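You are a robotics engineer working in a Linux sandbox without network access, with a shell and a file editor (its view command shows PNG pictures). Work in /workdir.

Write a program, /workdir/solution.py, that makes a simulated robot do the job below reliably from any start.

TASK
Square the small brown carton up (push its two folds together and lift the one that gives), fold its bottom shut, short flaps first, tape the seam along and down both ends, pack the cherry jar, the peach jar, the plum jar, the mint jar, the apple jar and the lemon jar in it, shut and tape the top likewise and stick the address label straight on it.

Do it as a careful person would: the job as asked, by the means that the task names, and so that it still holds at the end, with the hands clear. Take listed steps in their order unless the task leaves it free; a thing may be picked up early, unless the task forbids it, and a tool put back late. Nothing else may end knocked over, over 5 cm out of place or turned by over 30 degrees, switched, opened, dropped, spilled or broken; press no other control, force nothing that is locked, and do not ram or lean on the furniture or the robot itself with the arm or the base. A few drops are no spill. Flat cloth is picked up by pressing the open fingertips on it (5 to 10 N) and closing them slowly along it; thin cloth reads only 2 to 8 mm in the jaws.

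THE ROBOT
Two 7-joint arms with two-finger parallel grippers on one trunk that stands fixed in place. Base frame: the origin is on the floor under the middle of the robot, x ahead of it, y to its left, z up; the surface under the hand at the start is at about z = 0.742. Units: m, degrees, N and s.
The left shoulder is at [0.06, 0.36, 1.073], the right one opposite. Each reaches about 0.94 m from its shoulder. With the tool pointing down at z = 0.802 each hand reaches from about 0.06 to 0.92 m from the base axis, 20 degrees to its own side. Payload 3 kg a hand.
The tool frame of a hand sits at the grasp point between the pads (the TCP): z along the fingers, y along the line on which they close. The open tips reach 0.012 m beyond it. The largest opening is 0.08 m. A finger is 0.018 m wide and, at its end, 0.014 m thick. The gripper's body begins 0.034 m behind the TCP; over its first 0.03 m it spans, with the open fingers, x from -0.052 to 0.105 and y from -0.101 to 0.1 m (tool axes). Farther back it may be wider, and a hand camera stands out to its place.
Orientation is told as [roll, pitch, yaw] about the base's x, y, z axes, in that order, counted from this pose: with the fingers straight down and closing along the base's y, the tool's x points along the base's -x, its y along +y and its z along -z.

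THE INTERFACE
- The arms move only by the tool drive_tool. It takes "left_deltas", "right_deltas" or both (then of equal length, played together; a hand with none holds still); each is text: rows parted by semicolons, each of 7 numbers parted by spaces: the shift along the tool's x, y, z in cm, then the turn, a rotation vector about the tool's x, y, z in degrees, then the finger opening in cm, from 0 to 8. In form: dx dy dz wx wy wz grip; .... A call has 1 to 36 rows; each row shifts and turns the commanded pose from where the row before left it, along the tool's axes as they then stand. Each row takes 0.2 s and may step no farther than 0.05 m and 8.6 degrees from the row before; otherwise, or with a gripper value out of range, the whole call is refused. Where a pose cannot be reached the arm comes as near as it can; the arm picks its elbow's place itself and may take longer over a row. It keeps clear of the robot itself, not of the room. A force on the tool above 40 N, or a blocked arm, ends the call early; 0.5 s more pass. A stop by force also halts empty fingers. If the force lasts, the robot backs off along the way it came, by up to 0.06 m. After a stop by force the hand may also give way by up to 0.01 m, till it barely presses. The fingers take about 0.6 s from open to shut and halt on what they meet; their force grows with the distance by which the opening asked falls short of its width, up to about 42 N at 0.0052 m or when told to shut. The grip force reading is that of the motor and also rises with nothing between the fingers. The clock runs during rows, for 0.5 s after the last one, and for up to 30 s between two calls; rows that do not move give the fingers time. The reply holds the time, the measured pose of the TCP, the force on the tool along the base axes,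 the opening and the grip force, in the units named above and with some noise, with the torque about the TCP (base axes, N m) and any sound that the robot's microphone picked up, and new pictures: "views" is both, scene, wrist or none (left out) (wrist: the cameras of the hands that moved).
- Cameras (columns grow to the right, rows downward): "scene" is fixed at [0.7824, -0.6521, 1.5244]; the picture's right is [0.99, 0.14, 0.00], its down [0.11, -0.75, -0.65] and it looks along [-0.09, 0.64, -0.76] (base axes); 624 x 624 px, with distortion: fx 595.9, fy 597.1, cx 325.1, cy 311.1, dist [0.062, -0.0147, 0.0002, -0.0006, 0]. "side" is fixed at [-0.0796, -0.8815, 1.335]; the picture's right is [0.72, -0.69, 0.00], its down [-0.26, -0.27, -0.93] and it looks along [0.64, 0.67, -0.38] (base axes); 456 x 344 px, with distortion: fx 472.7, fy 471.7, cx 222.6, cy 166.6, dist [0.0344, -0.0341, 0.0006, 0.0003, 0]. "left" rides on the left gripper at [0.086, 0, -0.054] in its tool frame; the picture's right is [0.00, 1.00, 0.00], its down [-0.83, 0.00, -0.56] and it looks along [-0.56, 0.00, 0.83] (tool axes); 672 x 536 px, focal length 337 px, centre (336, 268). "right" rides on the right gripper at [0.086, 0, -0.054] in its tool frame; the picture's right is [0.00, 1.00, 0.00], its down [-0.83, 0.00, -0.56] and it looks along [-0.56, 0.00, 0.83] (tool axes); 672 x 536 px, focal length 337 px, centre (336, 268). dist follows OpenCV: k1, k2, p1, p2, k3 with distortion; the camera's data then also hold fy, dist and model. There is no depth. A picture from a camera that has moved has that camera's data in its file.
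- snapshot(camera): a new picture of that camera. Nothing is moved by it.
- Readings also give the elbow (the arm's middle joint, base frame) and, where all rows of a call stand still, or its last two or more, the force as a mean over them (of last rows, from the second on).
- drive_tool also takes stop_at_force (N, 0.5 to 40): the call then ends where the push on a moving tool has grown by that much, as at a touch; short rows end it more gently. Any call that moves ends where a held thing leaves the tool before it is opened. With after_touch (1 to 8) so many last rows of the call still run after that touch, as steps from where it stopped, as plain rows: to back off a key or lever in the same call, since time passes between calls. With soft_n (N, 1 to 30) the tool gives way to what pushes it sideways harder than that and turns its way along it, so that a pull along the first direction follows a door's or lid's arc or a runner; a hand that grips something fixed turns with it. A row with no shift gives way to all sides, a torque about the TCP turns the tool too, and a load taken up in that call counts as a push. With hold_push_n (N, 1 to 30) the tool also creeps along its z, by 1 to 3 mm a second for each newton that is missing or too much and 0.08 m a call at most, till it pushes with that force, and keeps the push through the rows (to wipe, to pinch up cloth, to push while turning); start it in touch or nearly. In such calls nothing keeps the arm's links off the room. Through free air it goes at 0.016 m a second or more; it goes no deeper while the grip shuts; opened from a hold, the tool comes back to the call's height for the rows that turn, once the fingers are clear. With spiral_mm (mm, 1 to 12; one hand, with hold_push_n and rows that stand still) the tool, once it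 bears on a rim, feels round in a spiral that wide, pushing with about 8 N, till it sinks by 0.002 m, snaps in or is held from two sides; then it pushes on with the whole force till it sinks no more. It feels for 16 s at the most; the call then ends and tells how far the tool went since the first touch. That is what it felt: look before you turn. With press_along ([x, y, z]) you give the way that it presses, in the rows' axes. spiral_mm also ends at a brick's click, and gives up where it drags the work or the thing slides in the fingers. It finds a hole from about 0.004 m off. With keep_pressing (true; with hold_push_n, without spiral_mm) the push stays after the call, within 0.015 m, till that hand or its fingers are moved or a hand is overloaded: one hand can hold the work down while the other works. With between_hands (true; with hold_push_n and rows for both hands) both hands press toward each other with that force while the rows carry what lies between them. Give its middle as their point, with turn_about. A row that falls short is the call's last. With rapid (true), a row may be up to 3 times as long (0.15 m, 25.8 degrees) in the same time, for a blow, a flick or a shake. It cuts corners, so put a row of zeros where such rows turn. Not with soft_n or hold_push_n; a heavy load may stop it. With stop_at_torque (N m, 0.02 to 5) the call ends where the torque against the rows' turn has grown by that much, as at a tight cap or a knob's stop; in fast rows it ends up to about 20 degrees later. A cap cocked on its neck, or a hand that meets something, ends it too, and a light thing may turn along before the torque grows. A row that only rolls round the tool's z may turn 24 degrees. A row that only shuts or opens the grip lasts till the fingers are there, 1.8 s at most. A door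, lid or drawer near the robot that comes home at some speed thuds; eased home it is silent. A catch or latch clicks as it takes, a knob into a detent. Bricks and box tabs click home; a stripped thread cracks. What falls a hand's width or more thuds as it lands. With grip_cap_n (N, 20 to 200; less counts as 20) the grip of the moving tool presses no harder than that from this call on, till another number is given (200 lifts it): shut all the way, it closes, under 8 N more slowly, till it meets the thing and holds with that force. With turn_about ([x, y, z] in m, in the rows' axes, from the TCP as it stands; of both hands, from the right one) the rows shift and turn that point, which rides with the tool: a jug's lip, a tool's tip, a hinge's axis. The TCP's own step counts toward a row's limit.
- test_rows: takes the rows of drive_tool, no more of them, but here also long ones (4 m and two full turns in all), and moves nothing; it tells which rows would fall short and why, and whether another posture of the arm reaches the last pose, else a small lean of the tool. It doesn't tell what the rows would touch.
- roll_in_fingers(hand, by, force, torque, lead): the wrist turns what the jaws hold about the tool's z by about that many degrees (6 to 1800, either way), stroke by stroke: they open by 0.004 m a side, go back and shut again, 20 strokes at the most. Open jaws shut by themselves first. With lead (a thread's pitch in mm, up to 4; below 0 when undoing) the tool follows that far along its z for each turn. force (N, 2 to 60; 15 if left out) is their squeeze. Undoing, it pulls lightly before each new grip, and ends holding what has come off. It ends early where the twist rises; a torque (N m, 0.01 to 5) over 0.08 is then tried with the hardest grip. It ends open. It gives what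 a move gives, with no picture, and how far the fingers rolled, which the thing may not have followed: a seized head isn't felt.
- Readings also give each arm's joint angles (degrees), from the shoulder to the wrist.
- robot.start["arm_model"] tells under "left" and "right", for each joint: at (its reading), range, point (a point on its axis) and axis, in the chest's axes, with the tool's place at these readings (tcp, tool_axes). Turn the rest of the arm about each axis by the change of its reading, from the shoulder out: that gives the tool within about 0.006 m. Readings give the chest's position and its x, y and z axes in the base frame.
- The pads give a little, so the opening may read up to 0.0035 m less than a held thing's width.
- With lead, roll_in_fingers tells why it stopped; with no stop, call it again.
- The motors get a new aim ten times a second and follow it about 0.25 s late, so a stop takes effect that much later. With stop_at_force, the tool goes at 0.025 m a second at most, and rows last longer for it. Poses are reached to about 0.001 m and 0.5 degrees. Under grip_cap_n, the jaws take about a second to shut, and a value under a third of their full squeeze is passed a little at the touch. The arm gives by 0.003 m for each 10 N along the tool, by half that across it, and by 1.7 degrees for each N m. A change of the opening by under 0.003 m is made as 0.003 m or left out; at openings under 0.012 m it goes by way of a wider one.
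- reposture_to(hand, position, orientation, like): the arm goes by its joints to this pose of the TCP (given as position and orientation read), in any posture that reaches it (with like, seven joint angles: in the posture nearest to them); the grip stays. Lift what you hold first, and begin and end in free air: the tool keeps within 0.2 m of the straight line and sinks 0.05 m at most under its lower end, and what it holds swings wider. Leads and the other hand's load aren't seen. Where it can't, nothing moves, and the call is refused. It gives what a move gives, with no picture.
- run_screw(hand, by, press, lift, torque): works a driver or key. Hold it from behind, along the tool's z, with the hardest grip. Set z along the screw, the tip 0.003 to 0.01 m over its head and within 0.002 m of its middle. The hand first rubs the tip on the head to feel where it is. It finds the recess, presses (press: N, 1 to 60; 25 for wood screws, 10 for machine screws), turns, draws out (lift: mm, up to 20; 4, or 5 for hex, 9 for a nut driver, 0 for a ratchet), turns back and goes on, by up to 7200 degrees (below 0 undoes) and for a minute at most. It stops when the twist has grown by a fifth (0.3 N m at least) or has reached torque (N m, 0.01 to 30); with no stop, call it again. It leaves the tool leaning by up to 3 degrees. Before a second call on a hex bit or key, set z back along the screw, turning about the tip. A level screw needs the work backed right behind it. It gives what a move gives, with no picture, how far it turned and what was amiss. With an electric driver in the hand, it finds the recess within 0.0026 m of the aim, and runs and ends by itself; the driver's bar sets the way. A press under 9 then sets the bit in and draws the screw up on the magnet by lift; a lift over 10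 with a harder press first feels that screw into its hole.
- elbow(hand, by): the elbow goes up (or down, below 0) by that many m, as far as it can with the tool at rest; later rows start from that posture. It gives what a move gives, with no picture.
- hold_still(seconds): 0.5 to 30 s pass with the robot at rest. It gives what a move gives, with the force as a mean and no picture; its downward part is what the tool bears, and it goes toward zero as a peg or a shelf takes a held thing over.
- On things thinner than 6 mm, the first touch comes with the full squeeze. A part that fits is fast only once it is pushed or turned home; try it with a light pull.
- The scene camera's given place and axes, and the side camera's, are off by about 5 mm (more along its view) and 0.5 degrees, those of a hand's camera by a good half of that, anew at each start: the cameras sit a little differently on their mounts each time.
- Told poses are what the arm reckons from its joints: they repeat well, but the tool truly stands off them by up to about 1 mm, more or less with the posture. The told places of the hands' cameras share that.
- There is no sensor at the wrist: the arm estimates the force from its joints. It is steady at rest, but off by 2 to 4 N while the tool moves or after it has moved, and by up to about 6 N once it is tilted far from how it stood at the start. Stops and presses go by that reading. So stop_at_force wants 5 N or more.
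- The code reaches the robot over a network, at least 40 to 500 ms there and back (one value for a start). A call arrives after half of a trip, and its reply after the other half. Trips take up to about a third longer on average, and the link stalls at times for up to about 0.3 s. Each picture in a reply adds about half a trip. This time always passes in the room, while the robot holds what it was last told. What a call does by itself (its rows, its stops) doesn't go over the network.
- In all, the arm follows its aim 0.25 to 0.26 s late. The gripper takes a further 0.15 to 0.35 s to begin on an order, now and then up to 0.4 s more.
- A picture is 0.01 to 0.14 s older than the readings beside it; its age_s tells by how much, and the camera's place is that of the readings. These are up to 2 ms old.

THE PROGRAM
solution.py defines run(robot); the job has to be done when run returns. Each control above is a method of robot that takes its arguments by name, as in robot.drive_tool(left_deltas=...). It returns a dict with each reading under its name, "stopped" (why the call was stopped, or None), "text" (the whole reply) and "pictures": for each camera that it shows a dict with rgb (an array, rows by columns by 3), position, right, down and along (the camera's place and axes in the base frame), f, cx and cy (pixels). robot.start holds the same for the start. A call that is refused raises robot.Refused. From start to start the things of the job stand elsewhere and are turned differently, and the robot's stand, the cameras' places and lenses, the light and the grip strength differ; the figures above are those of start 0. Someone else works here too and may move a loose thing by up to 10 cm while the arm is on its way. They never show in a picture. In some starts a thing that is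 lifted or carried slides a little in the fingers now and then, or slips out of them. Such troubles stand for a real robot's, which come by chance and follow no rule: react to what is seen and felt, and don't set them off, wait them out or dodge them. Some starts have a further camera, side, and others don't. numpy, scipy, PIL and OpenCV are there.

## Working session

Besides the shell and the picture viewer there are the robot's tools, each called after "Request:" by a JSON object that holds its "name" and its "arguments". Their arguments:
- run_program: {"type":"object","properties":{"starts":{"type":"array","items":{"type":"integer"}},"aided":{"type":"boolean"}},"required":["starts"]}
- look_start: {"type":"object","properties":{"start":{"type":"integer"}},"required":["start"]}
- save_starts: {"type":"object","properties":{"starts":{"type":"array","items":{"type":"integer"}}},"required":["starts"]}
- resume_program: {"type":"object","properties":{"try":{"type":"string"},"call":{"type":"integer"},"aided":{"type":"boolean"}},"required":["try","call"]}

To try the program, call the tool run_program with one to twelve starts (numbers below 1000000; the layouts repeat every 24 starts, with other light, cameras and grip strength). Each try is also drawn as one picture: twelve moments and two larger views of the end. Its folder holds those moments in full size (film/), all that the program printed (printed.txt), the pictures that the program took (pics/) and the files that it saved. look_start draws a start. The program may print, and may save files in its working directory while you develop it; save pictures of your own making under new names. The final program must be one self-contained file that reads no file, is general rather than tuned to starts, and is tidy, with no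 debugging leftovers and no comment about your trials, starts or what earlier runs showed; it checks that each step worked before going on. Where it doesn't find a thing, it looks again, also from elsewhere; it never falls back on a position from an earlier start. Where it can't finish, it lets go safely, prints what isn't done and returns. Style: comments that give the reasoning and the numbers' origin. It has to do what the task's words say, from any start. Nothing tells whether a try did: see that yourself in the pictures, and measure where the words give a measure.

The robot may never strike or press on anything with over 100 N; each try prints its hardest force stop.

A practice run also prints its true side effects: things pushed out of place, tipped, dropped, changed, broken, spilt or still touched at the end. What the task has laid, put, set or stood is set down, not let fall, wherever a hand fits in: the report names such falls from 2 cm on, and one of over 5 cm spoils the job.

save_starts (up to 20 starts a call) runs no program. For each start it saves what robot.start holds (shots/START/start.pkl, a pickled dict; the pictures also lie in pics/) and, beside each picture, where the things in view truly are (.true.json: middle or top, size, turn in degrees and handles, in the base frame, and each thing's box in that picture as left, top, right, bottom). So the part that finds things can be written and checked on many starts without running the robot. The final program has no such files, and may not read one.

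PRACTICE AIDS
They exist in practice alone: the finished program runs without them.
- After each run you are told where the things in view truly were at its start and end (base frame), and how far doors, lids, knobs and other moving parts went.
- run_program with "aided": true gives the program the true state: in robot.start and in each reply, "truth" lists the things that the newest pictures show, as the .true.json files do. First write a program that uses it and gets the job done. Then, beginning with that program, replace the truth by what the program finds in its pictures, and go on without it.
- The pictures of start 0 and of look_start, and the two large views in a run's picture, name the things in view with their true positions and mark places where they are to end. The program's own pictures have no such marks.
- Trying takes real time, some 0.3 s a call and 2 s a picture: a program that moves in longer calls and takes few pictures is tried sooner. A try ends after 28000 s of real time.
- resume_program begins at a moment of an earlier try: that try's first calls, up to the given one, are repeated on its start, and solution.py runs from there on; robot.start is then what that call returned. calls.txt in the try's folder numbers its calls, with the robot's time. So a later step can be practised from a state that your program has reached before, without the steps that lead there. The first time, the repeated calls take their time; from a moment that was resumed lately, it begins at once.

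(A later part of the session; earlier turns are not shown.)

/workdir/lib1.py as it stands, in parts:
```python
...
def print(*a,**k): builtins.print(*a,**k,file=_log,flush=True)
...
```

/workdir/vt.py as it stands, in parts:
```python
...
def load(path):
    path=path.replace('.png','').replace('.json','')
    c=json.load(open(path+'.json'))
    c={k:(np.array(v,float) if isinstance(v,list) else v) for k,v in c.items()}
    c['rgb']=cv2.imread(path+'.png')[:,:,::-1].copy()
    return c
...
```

Request:
{"name": "resume_program", "arguments": {"try": "011_start0", "call": 41, "aided": true}}

```text
start 0: the program ran to its end; ended at 96 s after 24 calls; force stops 0; side effects: gift carton front bottom is still touched; picture: runs/013_start0/film.png
truly, at the start (base frame, m): small brown carton middle [0.71, 0.045, 0.744], turned -90.0 degrees; cherry jar middle [0.645, 0.215, 0.77], turned -105.0 degrees; small brown carton inside top [0.67, 0.045, 0.82], turned -90.0 degrees; peach jar middle [0.736, 0.18, 0.77], turned -87.0 degrees; plum jar middle [0.809, 0.215, 0.77], turned -91.0 degrees; mint jar middle [0.636, -0.4, 0.77], turned -87.0 degrees; apple jar middle [0.667, -0.257, 0.77], turned -166.0 degrees; lemon jar middle [0.897, -0.303, 0.77], turned -11.0 degrees; address label middle [0.76, -0.395, 0.817], turned -90.0 degrees; small brown carton left bottom flap middle [0.63, 0.075, 0.75], turned to 0.0 degrees (shut 90.0, open 0.0); small brown carton front bottom flap middle [0.626, 0.045, 0.744], turned to 0.0 degrees (shut 90.0, open 0.0); small brown carton right bottom flap middle [0.63, -0.135, 0.746], turned to -0.0 degrees (shut 90.0, open 0.0); small brown carton back bottom flap middle [0.626, -0.105, 0.753], turned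 to 0.0 degrees (shut 90.0, open 0.0); small brown carton left wall middle [0.71, 0.075, 0.75], turned to 2.0 degrees (shut 90.0, open 0.0); label feeder middle [0.786, -0.395, 0.779], turned -90.0 degrees; small brown carton right wall middle [0.71, -0.135, 0.746], turned to 2.0 degrees (shut 90.0, open 0.0)
truly, at the end (base frame, m): small brown carton middle [0.679, 0.052, 0.744], turned -88.0 degrees; cherry jar middle [0.584, 0.4, 0.77], turned -105.0 degrees; small brown carton inside top [0.64, 0.051, 0.821], turned -88.0 degrees; peach jar middle [0.661, 0.41, 0.77], turned -117.0 degrees; plum jar middle [0.585, 0.249, 0.77], turned -91.0 degrees; mint jar middle [0.681, -0.55, 0.77], turned -87.0 degrees; apple jar middle [0.6, -0.55, 0.77], turned -166.0 degrees; lemon jar middle [0.897, -0.303, 0.77], turned -11.0 degrees; address label middle [0.76, -0.395, 0.817], turned -90.0 degrees; small brown carton front bottom flap middle [0.595, 0.049, 0.744], turned to -0.0 degrees (shut 90.0, open 0.0); small brown carton left bottom flap middle [0.598, 0.08, 0.75], turned to 0.3 degrees (shut 90.0, open 0.0); small brown carton right wall middle [0.685, -0.128, 0.746], turned to 2.0 degrees (shut 90.0, open 0.0); small brown carton back wall middle [0.684, -0.098, 0.753], turned to 178.0 degrees (shut 90.0, open 0.0); small brown carton right bottom flap middle [0.605, -0.13, 0.746], turned to 0.0 degrees (shut 90.0, open 0.0); small brown carton left wall middle [0.678, 0.082, 0.75], turned to 2.0 degrees (shut 90.0, open 0.0); small brown carton right top flap middle [0.765, -0.125, 0.746], turned to 0.0 degrees (shut 90.0, open 0.0)
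truly, parts that move: small brown carton left bottom flap turns from 90 (shut) to 0 (open) degrees: 0 at the start, 0 to 0.3 on the way, 0.3 at the end; small brown carton front bottom flap turns from 90 (shut) to 0 (open) degrees: 0 at the start, 0 to 0.1 on the way, -0 at the end; small brown carton right bottom flap turns from 90 (shut) to 0 (open) degrees: -0 at the start, -0 to -0 on the way, 0 at the end; small brown carton back bottom flap turns from 90 (shut) to 0 (open) degrees: 0 at the start, 0 to 0 on the way, 0 at the end; small brown carton left wall turns from 90 (shut) to 0 (open) degrees: 2 at the start, 2 to 2 on the way, 2 at the end; small brown carton right wall turns from 90 (shut) to 0 (open) degrees: 2 at the start, 2 to 2 on the way, 2 at the end; small brown carton back wall turns from 90 (shut) to 0 (open) degrees: 178 at the start, 178 to 178 on the way, 178 at the end; small brown carton left top flap turns from 90 (shut) to 0 (open) degrees: 0 at the start, 0 to 0 on the way, 0 at the end
```

```bash
cd /workdir; W=100 ./lg | tail -24
```

```text
   l [0.548, 0.0496, 0.7556] [-0.1, -16.8, 0.3] F [-3.9, 6.5, 16.9] T [-0.04, 0.17, 0.16] g 0.0505 1
   r [0.6631, -0.2161, 0.7558] [-0.1, 0.4, 89.9] F [1.6, -4.7, -2.6] T [-0.08, -0.09, 0.06] g 0.0152
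   r [0.6772, -0.1952, 0.8231] [0.0, 0.3, 90.1] F [-2.2, 0.7, -2.1] T [-0.08, -0.3, -0.03] g 0.0152 
   l [0.548, 0.0496, 0.7556] [-0.1, -16.8, 0.4] F [-3.9, 6.5, 17.1] T [-0.04, 0.19, 0.17] g 0.0505 0
  snap left  [0.679, 0.052, 0.744] yaw -88.0 tilt 0; frbo -0.0; lebo 0.3; riwa 2.0; bawa 178.0; ribo
   r [0.6767, -0.1438, 0.8777] [0.0, 0.3, 90.1] F [-0.5, 1.7, -2.5] T [-0.19, -0.02, -0.13] g 0.0152
   l [0.548, 0.0496, 0.7556] [-0.1, -16.8, 0.4] F [-4.1, 6.7, 17.2] T [-0.04, 0.19, 0.16] g 0.0505 1
  snap left  [0.679, 0.052, 0.744] yaw -88.0 tilt 0; frbo -0.0; lebo 0.3; riwa 2.0; bawa 178.0; lewa
   r [0.6768, -0.0708, 0.8948] [0.0, 0.3, 90.1] F [-1.4, 1.6, -0.6] T [-0.21, -0.13, 0.07] g 0.0152 
   l [0.548, 0.0496, 0.7556] [-0.1, -16.8, 0.4] F [-4.0, 6.7, 17.2] T [-0.04, 0.19, 0.15] g 0.0505 0
  snap left  [0.679, 0.052, 0.744] yaw -88.0 tilt 0; frbo -0.0; lebo 0.3; lewa 2.0; bawa 178.0; babo
  snap scene  [0.679, 0.052, 0.744] yaw -88.0 tilt 0; frbo -0.0; lebo 0.3; lewa 2.0; bawa 178.0; bab
   r [0.6766, -0.0996, 0.8932] [0.0, 0.3, 90.0] F [-0.9, 0.2, -2.0] T [-0.12, 0.04, -0.03] g 0.0152 
  snap left  [0.679, 0.052, 0.744] yaw -88.0 tilt 0; frbo -0.0; lebo 0.3; lewa 2.0; bawa 178.0; riwa
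   r [0.677, -0.1255, 0.8859] [0.0, 0.3, 90.1] F [-0.5, 0.7, 0.0] T [-0.06, 0.03, -0.09] g 0.0152 0.
  snap left  [0.679, 0.052, 0.744] yaw -88.0 tilt 0; frbo -0.0; lebo 0.3; lewa 2.0; bawa 178.0; riwa
   r [0.6763, -0.1494, 0.8747] [0.0, 0.3, 90.1] F [-0.6, 2.5, -1.9] T [-0.23, 0.05, 0.01] g 0.0152 0
  snap left  [0.679, 0.052, 0.744] yaw -88.0 tilt 0; frbo -0.0; lebo 0.3; riwa 2.0; bawa 178.0; lewa
   r [0.6766, -0.1704, 0.8598] [0.0, 0.3, 90.1] F [-0.3, 2.6, -1.5] T [-0.33, 0.08, -0.05] g 0.0152 
  snap left  [0.679, 0.052, 0.744] yaw -88.0 tilt 0; frbo -0.0; lebo 0.3; riwa 2.0; bawa 178.0; lewa
   r [0.6774, -0.1894, 0.8419] [0.0, 0.3, 90.0] F [-1.2, 2.4, -1.0] T [-0.29, -0.04, -0.04] g 0.0152
  snap left  [0.679, 0.052, 0.744] yaw -88.0 tilt 0; frbo -0.0; lebo 0.3; riwa 2.0; bawa 178.0; ribo
   r [0.6771, -0.2041, 0.8205] [0.0, 0.3, 90.1] F [-0.1, 2.8, -0.9] T [-0.18, 0.14, 0.04] g 0.0152 0
  snap left  [0.679, 0.052, 0.744] yaw -88.0 tilt 0; frbo -0.0; lebo 0.3; riwa 2.0; bawa 178.0; ribo
```

```bash
cd /workdir; ls; cat lib1.py; cat solution.py
```

```text
__pycache__
lg
lib0.py
lib1.py
mont.py
pics
runs
shots
solution.py
start0
tr.py
v
vt.py
import numpy as np, cv2, time, pickle, json
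from scipy.spatial.transform import Rotation as Rot
np.set_printoptions(precision=4,suppress=True,linewidth=200)
R0=np.diag([-1.,1.,-1.])
X,Y,Z=np.eye(3)
TZ=0.742
def rpy(r,p,y): return Rot.from_euler('xyz',[r,p,y],degrees=True).as_matrix()@R0
def rot(ax,deg): return Rot.from_rotvec(np.asarray(ax,float)/np.linalg.norm(ax)*np.radians(deg)).as_matrix()
def to_rpy(R): return Rot.from_matrix(R@R0.T).as_euler('xyz',degrees=True)
def V(*a): return np.array(a,float)
def unit(a): return a/np.linalg.norm(a)
def sind(a): return np.sin(np.radians(a))
def cosd(a): return np.cos(np.radians(a))
H2=('left','right')
class Bot:
    def __init__(s,robot):
        s.r=robot; s.last=robot.start; s.grip={h:min(8.0,robot.start[h+'_opening']*100) for h in H2}
        for h in H2:
            if robot.start[h+'_grip_force']>8: s.grip[h]=0.0
        s.T={}; s.note(robot.start); s.sync()
    def sync(s,hs=H2):
        s.cmd=getattr(s,'cmd',{})
        for h in hs: s.cmd[h]=s.pose(h)
    def note(s,r):
        for t in r.get('truth',[]): s.T[t['name'].replace('small brown ','')]=t
    def pose(s,h): return np.array(s.last[h+'_position']),rpy(*s.last[h+'_orientation'])
    def show(s,hs=H2,tag=''):
        for h in hs: print(' ',tag,h[0],s.last[h+'_position'],s.last[h+'_orientation'],'F',s.last[h+'_wrist_force'],'T',s.last[h+'_torque'],'g',s.last[h+'_opening'],s.last[h+'_grip_force'],[round(q) for q in s.last[h+'_joint angles']],s.last['stopped'] or '',s.last.get('sound',''))
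    def path(s,ways,step=0.04,ang=8.0,quiet=False,wait=0,**kw):
        """ways: {hand:[(p,R,g),...]} equal lengths"""
        hs=list(ways); cur={h:s.cmd[h] for h in hs}; seq={h:[] for h in hs}
        for i in range(len(ways[hs[0]])):
            n=1;tg={}
            for h in hs:
                p,R,g=ways[h][i]
                p=cur[h][0] if p is None else np.array(p,float); R=cur[h][1] if R is None else R
                if g is not None: s.grip[h]=g
                rv=Rot.from_matrix(cur[h][1].T@R).as_rotvec(); tg[h]=(p,R,rv)
                n=max(n,int(np.ceil(max(np.linalg.norm(p-cur[h][0])/step,np.degrees(np.linalg.norm(rv))/ang)-1e-6)))
            for h in hs:
                p,R,rv=tg[h]
                for k in range(1,n+1): seq[h].append((cur[h][0]+(p-cur[h][0])*k/n,cur[h][1]@Rot.from_rotvec(rv*k/n).as_matrix(),s.grip[h]))
                cur[h]=(p,R)
        for h in hs: seq[h]+= [seq[h][-1]]*wait
        N=len(seq[hs[0]]); views=kw.pop('views',None); i=0
        while i<N:
            args={}
            for h in hs:
                p,R=s.cmd[h]; rows=[]
                for q,Q,g in seq[h][i:i+36]:
                    d=R.T@(q-p); w=Rot.from_matrix(R.T@Q).as_rotvec(degrees=True)
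                    if np.linalg.norm(d)>0.0495: d*=0.0495/np.linalg.norm(d)
                    if np.linalg.norm(w)>8.55: w*=8.55/np.linalg.norm(w)
                    rows.append(' '.join('%.4f'%v for v in (*(d*100),*w,g))); p=p+R@d; R=R@Rot.from_rotvec(w,degrees=True).as_matrix()
                args[h+'_deltas']='; '.join(rows); s.cmd[h]=(p,R)
            i+=36
            if i>=N and views: args['views']=views
            s.last=s.r.drive_tool(**args,**kw); s.note(s.last)
            if s.last['stopped']: s.sync(); break
            if 'short' in s.last['text']: print('SHORT',[l for l in s.last['text'].split('\n') if 'short' in l]); s.sync(hs)
            if 'hold_push_n' in kw or 'soft_n' in kw: s.sync(hs)
        if not quiet: s.show(hs)
        return s.last
    def move(s,h,p=None,R=None,g=None,**kw): return s.path({h:[(p,R,g)]},**kw)
    def both(s,l,r,**kw): return s.path({'left':[l],'right':[r]},**kw)
    def snap(s,cam,pr=True):
        r=s.r.snapshot(camera=cam); s.note(r)
        if pr and 'truth' in r:
            print('  snap',cam,'; '.join(''.join(w[:2] for w in t['name'].replace('small brown ','').split()).replace('ca','',1).replace('fl','')+' '+(str(t['now']) if 'now' in t else str(t['centre'])+' yaw %s tilt %s'%(t.get('yaw'),t.get('tilt'))) for t in r['truth'] if 'carton' in t['name'] and 'inside' not in t['name']))
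        return r['pictures'][cam]
    def still(s,t=0.5): s.last=s.r.hold_still(seconds=t); s.show(); return s.last
import builtins
_log=open('log.txt','w')
def print(*a,**k): builtins.print(*a,**k,file=_log,flush=True)
def move_jar(b,h,name,to,yaw=0,yaw2=None):
    c=V(*b.T[name+' jar']['centre']); R=rpy(0,0,yaw); R2=rpy(0,0,yaw if yaw2 is None else yaw2)
    b.move(h,[c[0],c[1],0.86],R,g=7,quiet=True)
    b.move(h,[c[0],c[1],0.785],R,step=0.025,quiet=True)
    b.move(h,g=0,quiet=True,grip_cap_n=25); b.show([h])
    b.path({h:[([c[0],c[1],0.86],R,0),([to[0],to[1],0.86],R2,0)]},quiet=True)
    b.move(h,[to[0],to[1],0.7855],step=0.02,quiet=True,wait=1)
    b.move(h,g=7,quiet=True)
    b.move(h,[to[0],to[1],0.88],quiet=True)
import sys; sys.path.insert(0,'/workdir')
from lib1 import *
def run(robot):
    b=Bot(robot)
    c=V(0.677,0.045,0.744); yaw=0
    Rc=rot(Z,yaw); a=Rc@Y; e=Rc@X
    RL=Rc@rpy(0,-17,0); RR=Rc@rpy(0,0,90)
    tl=c-e*(0.042+0.076)+a*0.005; tl[2]=0.7495
    pl=tl-RL@V(-0.009,0,0.012)
    tr=c-a*0.255-e*0.015; tr[2]=TZ+0.001; pr=tr-RR@V(-0.009,0,0.012)
    b.both((pl-e*0.015+Z*0.05,RL,5),(pr-a*0.01+Z*0.05,RR,1.5))
    b.both((pl-e*0.015,RL,5),(pr-a*0.01,RR,1.5),step=0.02,wait=1)
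    b.move('left',pl+e*0.001,step=0.005,wait=1)
    b.move('left',pl+e*0.001-Z*0.011,step=0.003,wait=2)
    b.move('right',pr+a*0.005,RR,step=0.003,wait=2)
    def at(ph):
        pre=np.interp(ph,[0,50,80],[0.005,0.005,-0.0])
        C=c-a*(0.105+(0.15-pre)*cosd(ph)+0.003*sind(ph)); C[2]=0.745+(0.15-pre)*sind(ph)
        return (C-RR@V(-0.009,0,0.012-np.interp(ph,[0,60,90],[0.0072,0.0072,0.012])),RR,1.5)
    for top in (30,60,90):
        b.path({'right':[at(p) for p in np.arange(top-27,top+1,3)]},step=0.01,wait=1); b.show(['left'])
        b.snap('left')
    b.snap('scene')
    for p in (80,70,60,50,40,30):
        q=at(90)[0]-a*0.15*cosd(p)-Z*0.15*(1-sind(p))
        b.move('right',q-a*0.003,step=0.01,wait=1)
        b.snap('left')
```

```bash
cd /workdir; ls runs; ls runs/013_start0 runs/013_start0/pics; cat vt.py mont.py lg tr.py; W=220 ./lg
```

```text
003_start0
004_start2
005_start2
006_start2
007_start2
008_start2
009_start0
010_start0
011_start0
012_start0
013_start0
runs/013_start0:
calls.txt
film
film.png
log.txt
pics
printed.txt
solution.py

runs/013_start0/pics:
055_left.json
055_left.png
065_left.json
065_left.png
067_left.json
067_left.png
070_left.json
070_left.png
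071_scene.json
071_scene.png
073_left.json
073_left.png
075_left.json
075_left.png
077_left.json
077_left.png
080_left.json
080_left.png
082_left.json
082_left.png
084_left.json
084_left.png
import numpy as np, cv2, json, pickle, glob
def load(path):
    path=path.replace('.png','').replace('.json','')
    c=json.load(open(path+'.json'))
    c={k:(np.array(v,float) if isinstance(v,list) else v) for k,v in c.items()}
    c['rgb']=cv2.imread(path+'.png')[:,:,::-1].copy()
    return c
def proj(c,P):
    P=np.asarray(P,float); d=P-c['position']
    z=d@c['along']; x=d@c['right']/z; y=d@c['down']/z
    if 'dist' in c:
        k1,k2,p1,p2,k3=c['dist']; r2=x*x+y*y; s=1+k1*r2+k2*r2*r2+k3*r2**3
        x,y=x*s+2*p1*x*y+p2*(r2+2*x*x), y*s+p1*(r2+2*y*y)+2*p2*x*y
    uv=np.stack([c['cx']+c['f']*x,c['cy']+c.get('fy',c['f'])*y],-1)
    uv[z<0.01]=-1e4
    return uv
def ray(c,uv):
    uv=np.asarray(uv,float)
    x=(uv[...,0]-c['cx'])/c['f']; y=(uv[...,1]-c['cy'])/c.get('fy',c['f'])
    if 'dist' in c:
        k1,k2,p1,p2,k3=c['dist']; x0,y0=x,y
        for _ in range(6):
            r2=x*x+y*y; s=1+k1*r2+k2*r2*r2+k3*r2**3
            x=(x0-2*p1*x*y-p2*(r2+2*x*x))/s; y=(y0-p1*(r2+2*y*y)-2*p2*x*y)/s
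    return x[...,None]*c['right']+y[...,None]*c['down']+c['along']
def onz(c,uv,z):
    d=ray(c,uv); t=(z-c['position'][2])/d[...,2]
    return c['position']+t[...,None]*d
def tri(obs):
    A=np.zeros((3,3));b=np.zeros(3)
    for c,uv in obs:
        d=ray(c,uv);d/=np.linalg.norm(d);M=np.eye(3)-np.outer(d,d);A+=M;b+=M@c['position']
    return np.linalg.solve(A,b)
def ortho(c,z,x0,x1,y0,y1,res=0.001,grid=0.1):
    xs=np.arange(x1,x0,-res); ys=np.arange(y1,y0,-res)
    P=np.stack([*np.meshgrid(xs,ys,indexing='ij'),np.full((len(xs),len(ys)),z)],-1)
    uv=proj(c,P).astype(np.float32)
    m=cv2.remap(c['rgb'][:,:,::-1].copy(),uv[...,0],uv[...,1],cv2.INTER_LINEAR)
    if grid:
        for x in np.arange(np.ceil(x0/grid)*grid,x1,grid):
            r=int(round((x1-x)/res)); m[r:r+1,::3]=(255,255,0); cv2.putText(m,'%.2f'%x,(0,r),0,0.4,(0,255,255),1)
        for y in np.arange(np.ceil(y0/grid)*grid,y1,grid):
            r=int(round((y1-y)/res)); m[::3,r:r+1]=(255,255,0); cv2.putText(m,'%.2f'%y,(r,12),0,0.4,(0,255,255),1)
    return m
import sys,cv2,numpy as np,os
def mont(files,out,cols=3,scale=1.0,rot=False):
    ims=[]
    for f in files:
        m=cv2.imread(f) if isinstance(f,str) else f
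        if rot: m=cv2.rotate(m,cv2.ROTATE_180)
        if scale!=1: m=cv2.resize(m,None,fx=scale,fy=scale,interpolation=cv2.INTER_AREA if scale<1 else cv2.INTER_CUBIC)
        m=m.copy()
        if isinstance(f,str): cv2.putText(m,os.path.basename(f)[:-4],(4,16),0,0.55,(0,255,255),2)
        ims.append(m)
    H=max(m.shape[0] for m in ims);W=max(m.shape[1] for m in ims)
    ims=[cv2.copyMakeBorder(m,0,H-m.shape[0],0,W-m.shape[1],0) for m in ims]
    while len(ims)%cols: ims.append(np.zeros_like(ims[0]))
    cv2.imwrite(out,np.vstack([np.hstack(ims[i:i+cols]) for i in range(0,len(ims),cols)]))
if __name__=='__main__':
    import argparse
    a=argparse.ArgumentParser();a.add_argument('files',nargs='+');a.add_argument('-o',default='/workdir/v/m.png');a.add_argument('-c',type=int,default=3);a.add_argument('-s',type=float,default=1);a.add_argument('-r',action='store_true')
    a=a.parse_args();mont(a.files,a.o,a.c,a.s,a.r)
#!/bin/bash
# show log of newest run
d=$(ls -d /workdir/runs/* | tail -1); echo $d; cut -c1-${W:-190} $d/log.txt | ${@:-cat}
import json,glob,pickle
def truth(i):
    T={}
    for f in glob.glob(f'/workdir/shots/{i}/pics/*.true.json'):
        for t in json.load(open(f))['things']: T[t['name']]=t
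    return T
/workdir/runs/013_start0
   l [0.5324, 0.0498, 0.8098] [-0.4, -16.8, 0.6] F [-0.1, 0.7, -0.3] T [-0.09, -0.03, 0.13] g 0.0505 0.1 [53, 28, -18, 132, -10, 8, 48]  
   r [0.6619, -0.2279, 0.8054] [-0.1, -0.1, 89.8] F [1.3, -0.5, -2.3] T [-0.01, 0.28, -0.02] g 0.0152 0.1 [-5, 36, 18, 112, -18, 35, -66]  
   l [0.5323, 0.0499, 0.7594] [-0.3, -16.8, 0.3] F [0.2, 1.3, 0.2] T [-0.18, 0.07, 0.03] g 0.0505 0.1 [51, 36, -17, 130, -9, 2, 48]  
   r [0.6621, -0.2277, 0.7554] [0.0, 0.3, 90.1] F [-0.2, -1.2, -1.7] T [0.09, 0.05, -0.03] g 0.0152 0.0 [-3, 42, 15, 109, -21, 31, -64]  
   l [0.5479, 0.0497, 0.7599] [-0.3, -16.7, 0.3] F [-1.1, 2.2, -0.5] T [-0.23, -0.04, 0.08] g 0.0505 0.1 [49, 37, -16, 127, -9, 4, 47]  
   l [0.548, 0.0496, 0.7556] [-0.1, -16.8, 0.3] F [-3.9, 6.5, 16.9] T [-0.04, 0.17, 0.16] g 0.0505 1.0 [49, 38, -16, 127, -9, 3, 47]  
   r [0.6631, -0.2161, 0.7558] [-0.1, 0.4, 89.9] F [1.6, -4.7, -2.6] T [-0.08, -0.09, 0.06] g 0.0152 0.0 [-2, 43, 15, 108, -21, 32, -63]  
   r [0.6772, -0.1952, 0.8231] [0.0, 0.3, 90.1] F [-2.2, 0.7, -2.1] T [-0.08, -0.3, -0.03] g 0.0152 0.1 [-2, 37, 18, 106, -18, 40, -64]  
   l [0.548, 0.0496, 0.7556] [-0.1, -16.8, 0.4] F [-3.9, 6.5, 17.1] T [-0.04, 0.19, 0.17] g 0.0505 0.3 [49, 38, -16, 127, -9, 4, 47]  
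  snap left  [0.679, 0.052, 0.744] yaw -88.0 tilt 0; frbo -0.0; lebo 0.3; riwa 2.0; bawa 178.0; ribo 0.0; lewa 2.0; rito 0.0
   r [0.6767, -0.1438, 0.8777] [0.0, 0.3, 90.1] F [-0.5, 1.7, -2.5] T [-0.19, -0.02, -0.13] g 0.0152 0.1 [1, 34, 21, 103, -16, 46, -61]  
   l [0.548, 0.0496, 0.7556] [-0.1, -16.8, 0.4] F [-4.1, 6.7, 17.2] T [-0.04, 0.19, 0.16] g 0.0505 1.0 [49, 38, -16, 127, -9, 4, 47]  
  snap left  [0.679, 0.052, 0.744] yaw -88.0 tilt 0; frbo -0.0; lebo 0.3; riwa 2.0; bawa 178.0; lewa 2.0; ribo 0.0; babo 0.0
   r [0.6768, -0.0708, 0.8948] [0.0, 0.3, 90.1] F [-1.4, 1.6, -0.6] T [-0.21, -0.13, 0.07] g 0.0152 0.0 [7, 37, 21, 95, -16, 51, -55]  
   l [0.548, 0.0496, 0.7556] [-0.1, -16.8, 0.4] F [-4.0, 6.7, 17.2] T [-0.04, 0.19, 0.15] g 0.0505 0.6 [49, 38, -16, 127, -9, 4, 47]  
  snap left  [0.679, 0.052, 0.744] yaw -88.0 tilt 0; frbo -0.0; lebo 0.3; lewa 2.0; bawa 178.0; babo 0.0; riwa 2.0; bato 0.0
  snap scene  [0.679, 0.052, 0.744] yaw -88.0 tilt 0; frbo -0.0; lebo 0.3; lewa 2.0; bawa 178.0; babo 0.0; riwa 2.0; bato 0.0
   r [0.6766, -0.0996, 0.8932] [0.0, 0.3, 90.0] F [-0.9, 0.2, -2.0] T [-0.12, 0.04, -0.03] g 0.0152 0.0 [4, 35, 21, 99, -16, 50, -57]  
  snap left  [0.679, 0.052, 0.744] yaw -88.0 tilt 0; frbo -0.0; lebo 0.3; lewa 2.0; bawa 178.0; riwa 2.0; babo 0.0; ribo 0.0
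   r [0.677, -0.1255, 0.8859] [0.0, 0.3, 90.1] F [-0.5, 0.7, 0.0] T [-0.06, 0.03, -0.09] g 0.0152 0.1 [2, 34, 21, 101, -16, 48, -59]  
  snap left  [0.679, 0.052, 0.744] yaw -88.0 tilt 0; frbo -0.0; lebo 0.3; lewa 2.0; bawa 178.0; riwa 2.0; babo 0.0; ribo 0.0
   r [0.6763, -0.1494, 0.8747] [0.0, 0.3, 90.1] F [-0.6, 2.5, -1.9] T [-0.23, 0.05, 0.01] g 0.0152 0.0 [0, 34, 20, 104, -16, 46, -61]  
  snap left  [0.679, 0.052, 0.744] yaw -88.0 tilt 0; frbo -0.0; lebo 0.3; riwa 2.0; bawa 178.0; lewa 2.0; ribo 0.0; babo 0.0
   r [0.6766, -0.1704, 0.8598] [0.0, 0.3, 90.1] F [-0.3, 2.6, -1.5] T [-0.33, 0.08, -0.05] g 0.0152 0.0 [-1, 34, 20, 105, -16, 44, -63]  
  snap left  [0.679, 0.052, 0.744] yaw -88.0 tilt 0; frbo -0.0; lebo 0.3; riwa 2.0; bawa 178.0; lewa 2.0; ribo 0.0; babo 0.0
   r [0.6774, -0.1894, 0.8419] [0.0, 0.3, 90.0] F [-1.2, 2.4, -1.0] T [-0.29, -0.04, -0.04] g 0.0152 0.0 [-2, 35, 19, 106, -17, 41, -64]  
  snap left  [0.679, 0.052, 0.744] yaw -88.0 tilt 0; frbo -0.0; lebo 0.3; riwa 2.0; bawa 178.0; ribo 0.0; lewa 2.0; rito 0.0
   r [0.6771, -0.2041, 0.8205] [0.0, 0.3, 90.1] F [-0.1, 2.8, -0.9] T [-0.18, 0.14, 0.04] g 0.0152 0.1 [-3, 37, 18, 107, -18, 39, -64]  
  snap left  [0.679, 0.052, 0.744] yaw -88.0 tilt 0; frbo -0.0; lebo 0.3; riwa 2.0; bawa 178.0; ribo 0.0; lewa 2.0; rito 0.0
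```

View /workdir/start0/pics/000_scene.png

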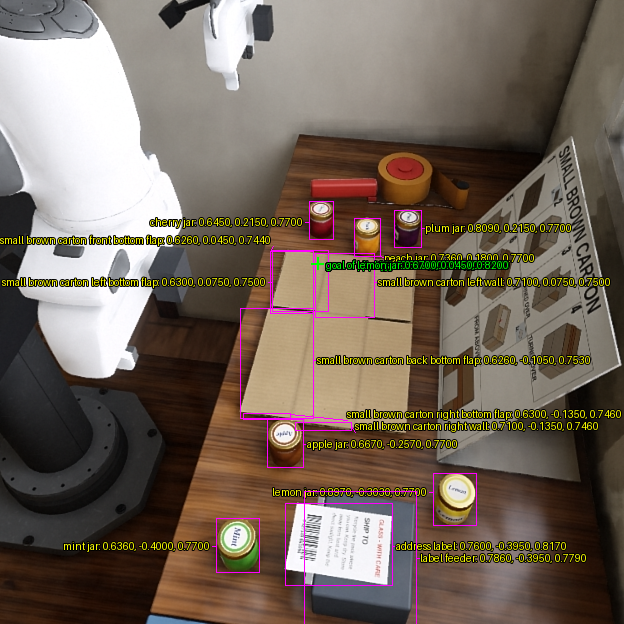

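```bash
cd /workdir; python3 -c "
import pickle,json
s=pickle.load(open('shots/0/start.pkl','rb'))
print(s.keys())
for h in ('left','right'):
    m=s['arm_model'][h]
    for k,v in m.items():
        if isinstance(v,list) and isinstance(v[0],dict):
            for j in v: print(j)
        else: print(k,v)
for i in range(24):
    s=pickle.load(open(f'shots/{i}/start.pkl','rb')); print(i,s['chest position'],s['left_position'],s['right_position'],list(s['pictures']))
"
```

```text
dict_keys(['stopped', 'text', 'clock', 'left_position', 'left_orientation', 'left_wrist_force', 'left_torque', 'left_opening', 'left_grip_force', 'left_joint angles', 'left_elbow', 'right_position', 'right_orientation', 'right_wrist_force', 'right_torque', 'right_opening', 'right_grip_force', 'right_joint angles', 'right_elbow', 'chest position', 'chest axes', 'pictures', 'arm_model'])
at [13.11, -9.88, 4.82, 130.31, 0.94, 59.61, 17.28]
range [[-164.0, 164.0], [-99.0, 99.0], [-164.0, 164.0], [6.0, 174.0], [-164.0, 164.0], [-33.0, 179.0], [-209.0, 119.0]]
point [[0.06, 0.36, 0.0], [0.06, 0.36, 0.0], [0.0072, 0.3723, 0.3113], [0.0845, 0.3472, 0.3254], [0.4399, 0.2346, 0.2018], [0.4399, 0.2346, 0.2018], [0.5238, 0.2084, 0.0947]]
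axis [[0.0, 0.0, -1.0], [0.2268, 0.9739, 0.0], [0.1671, -0.0389, -0.9852], [0.3066, 0.9517, 0.0144], [-0.8226, 0.2573, 0.507], [0.2987, 0.9544, 0.0003], [0.0012, -0.0006, 1.0]]
slides [False, False, False, False, False, False, False]
tcp [0.5236, 0.2084, -0.0053]
tool_axes [[-1.0, 0.0017, 0.0012], [0.0017, 1.0, 0.0006], [-0.0012, 0.0006, -1.0]]
at [2.42, -9.12, 3.92, 128.03, 0.71, 61.06, 5.96]
range [[-164.0, 164.0], [-99.0, 99.0], [-164.0, 164.0], [6.0, 174.0], [-164.0, 164.0], [-33.0, 179.0], [-209.0, 119.0]]
point [[0.06, -0.36, 0.0], [0.06, -0.36, 0.0], [0.01, -0.3621, 0.312], [0.0909, -0.3531, 0.3251], [0.4648, -0.3131, 0.2115], [0.4648, -0.3131, 0.2115], [0.5523, -0.304, 0.1045]]
axis [[0.0, 0.0, 1.0], [-0.0422, 0.9991, 0.0], [-0.1584, -0.0067, 0.9874], [-0.1094, 0.9939, -0.0108], [0.8705, 0.0906, -0.4838], [-0.1035, 0.9946, -0.0001], [0.0001, 0.0, -1.0]]
slides [False, False, False, False, False, False, False]
tcp [0.5523, -0.304, 0.0045]
tool_axes [[-1.0, 0.0004, -0.0001], [0.0004, 1.0, 0.0], [0.0001, 0.0, -1.0]]
0 [-0.0001, 0.0001, 1.0729] [0.5236, 0.2085, 1.0676] [0.5523, -0.3038, 1.0774] ['scene', 'right', 'left', 'side']
1 [-0.0001, -0.0002, 1.0729] [0.4526, 0.3237, 1.0717] [0.5206, -0.1152, 1.0592] ['scene', 'right', 'left', 'side']
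2 [-0.0001, -0.0, 1.0728] [0.5363, 0.2004, 1.0367] [0.5761, -0.2659, 1.0876] ['scene', 'right', 'left', 'side']
3 [-0.0001, 0.0, 1.073] [0.477, 0.2205, 1.0195] [0.5133, -0.1968, 1.0794] ['scene', 'right', 'left', 'side']
4 [-0.0, -0.0001, 1.0731] [0.5866, 0.2761, 1.0495] [0.5521, -0.1478, 1.0889] ['scene', 'right', 'left', 'side']
5 [0.0002, 0.0, 1.073] [0.6296, 0.2555, 1.0638] [0.5322, -0.2452, 1.0442] ['scene', 'right', 'left', 'side']
6 [0.0, 0.0002, 1.073] [0.5422, 0.3812, 1.0071] [0.5507, -0.1063, 1.0029] ['scene', 'right', 'left', 'side']
7 [-0.0002, -0.0, 1.0729] [0.4835, 0.3125, 1.0206] [0.5654, -0.2123, 1.0151] ['scene', 'right', 'left', 'side']
8 [-0.0003, 0.0, 1.0731] [0.6397, 0.274, 1.0836] [0.564, -0.2204, 1.0797] ['scene', 'right', 'left', 'side']
9 [0.0001, -0.0001, 1.073] [0.5936, 0.273, 1.0064] [0.5629, -0.2027, 1.0459] ['scene', 'right', 'left', 'side']
10 [-0.0001, -0.0002, 1.0731] [0.5447, 0.2887, 0.9923] [0.5628, -0.1685, 1.0353] ['scene', 'right', 'left', 'side']
11 [0.0002, 0.0001, 1.0729] [0.5366, 0.3855, 1.0048] [0.4898, -0.1601, 1.0121] ['scene', 'right', 'left', 'side']
12 [0.0001, -0.0001, 1.0729] [0.444, 0.2731, 1.0587] [0.6831, -0.1299, 1.0556] ['scene', 'right', 'left', 'side']
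13 [-0.0, 0.0, 1.0731] [0.5499, 0.1965, 0.9945] [0.5254, -0.2974, 1.0227] ['scene', 'right', 'left', 'side']
14 [-0.0, -0.0002, 1.073] [0.488, 0.2884, 1.0743] [0.5788, -0.1852, 1.0718] ['scene', 'right', 'left', 'side']
15 [0.0, -0.0, 1.0729] [0.5578, 0.2874, 1.0099] [0.4581, -0.2472, 1.058] ['scene', 'right', 'left', 'side']
16 [-0.0, 0.0001, 1.073] [0.5309, 0.2908, 1.0663] [0.6171, -0.168, 0.9905] ['scene', 'right', 'left', 'side']
17 [-0.0001, 0.0, 1.0728] [0.5215, 0.2702, 0.9985] [0.554, -0.177, 1.0459] ['scene', 'right', 'left', 'side']
18 [-0.0, -0.0, 1.073] [0.6286, 0.2947, 1.0874] [0.4975, -0.13, 1.0189] ['scene', 'right', 'left', 'side']
19 [-0.0, 0.0001, 1.0729] [0.4857, 0.1809, 1.074] [0.6254, -0.3063, 1.0384] ['scene', 'right', 'left', 'side']
20 [-0.0001, 0.0001, 1.0731] [0.4856, 0.1919, 1.0032] [0.6595, -0.2317, 1.0374] ['scene', 'right', 'left', 'side']
21 [-0.0, -0.0, 1.0731] [0.5446, 0.3292, 1.0402] [0.639, -0.2242, 1.0891] ['scene', 'right', 'left', 'side']
22 [-0.0001, 0.0, 1.073] [0.4982, 0.1707, 1.0581] [0.5954, -0.2795, 1.0822] ['scene', 'right', 'left', 'side']
23 [0.0002, -0.0, 1.0731] [0.6041, 0.276, 1.0883] [0.6247, -0.2544, 1.0454] ['scene', 'right', 'left', 'side']
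```

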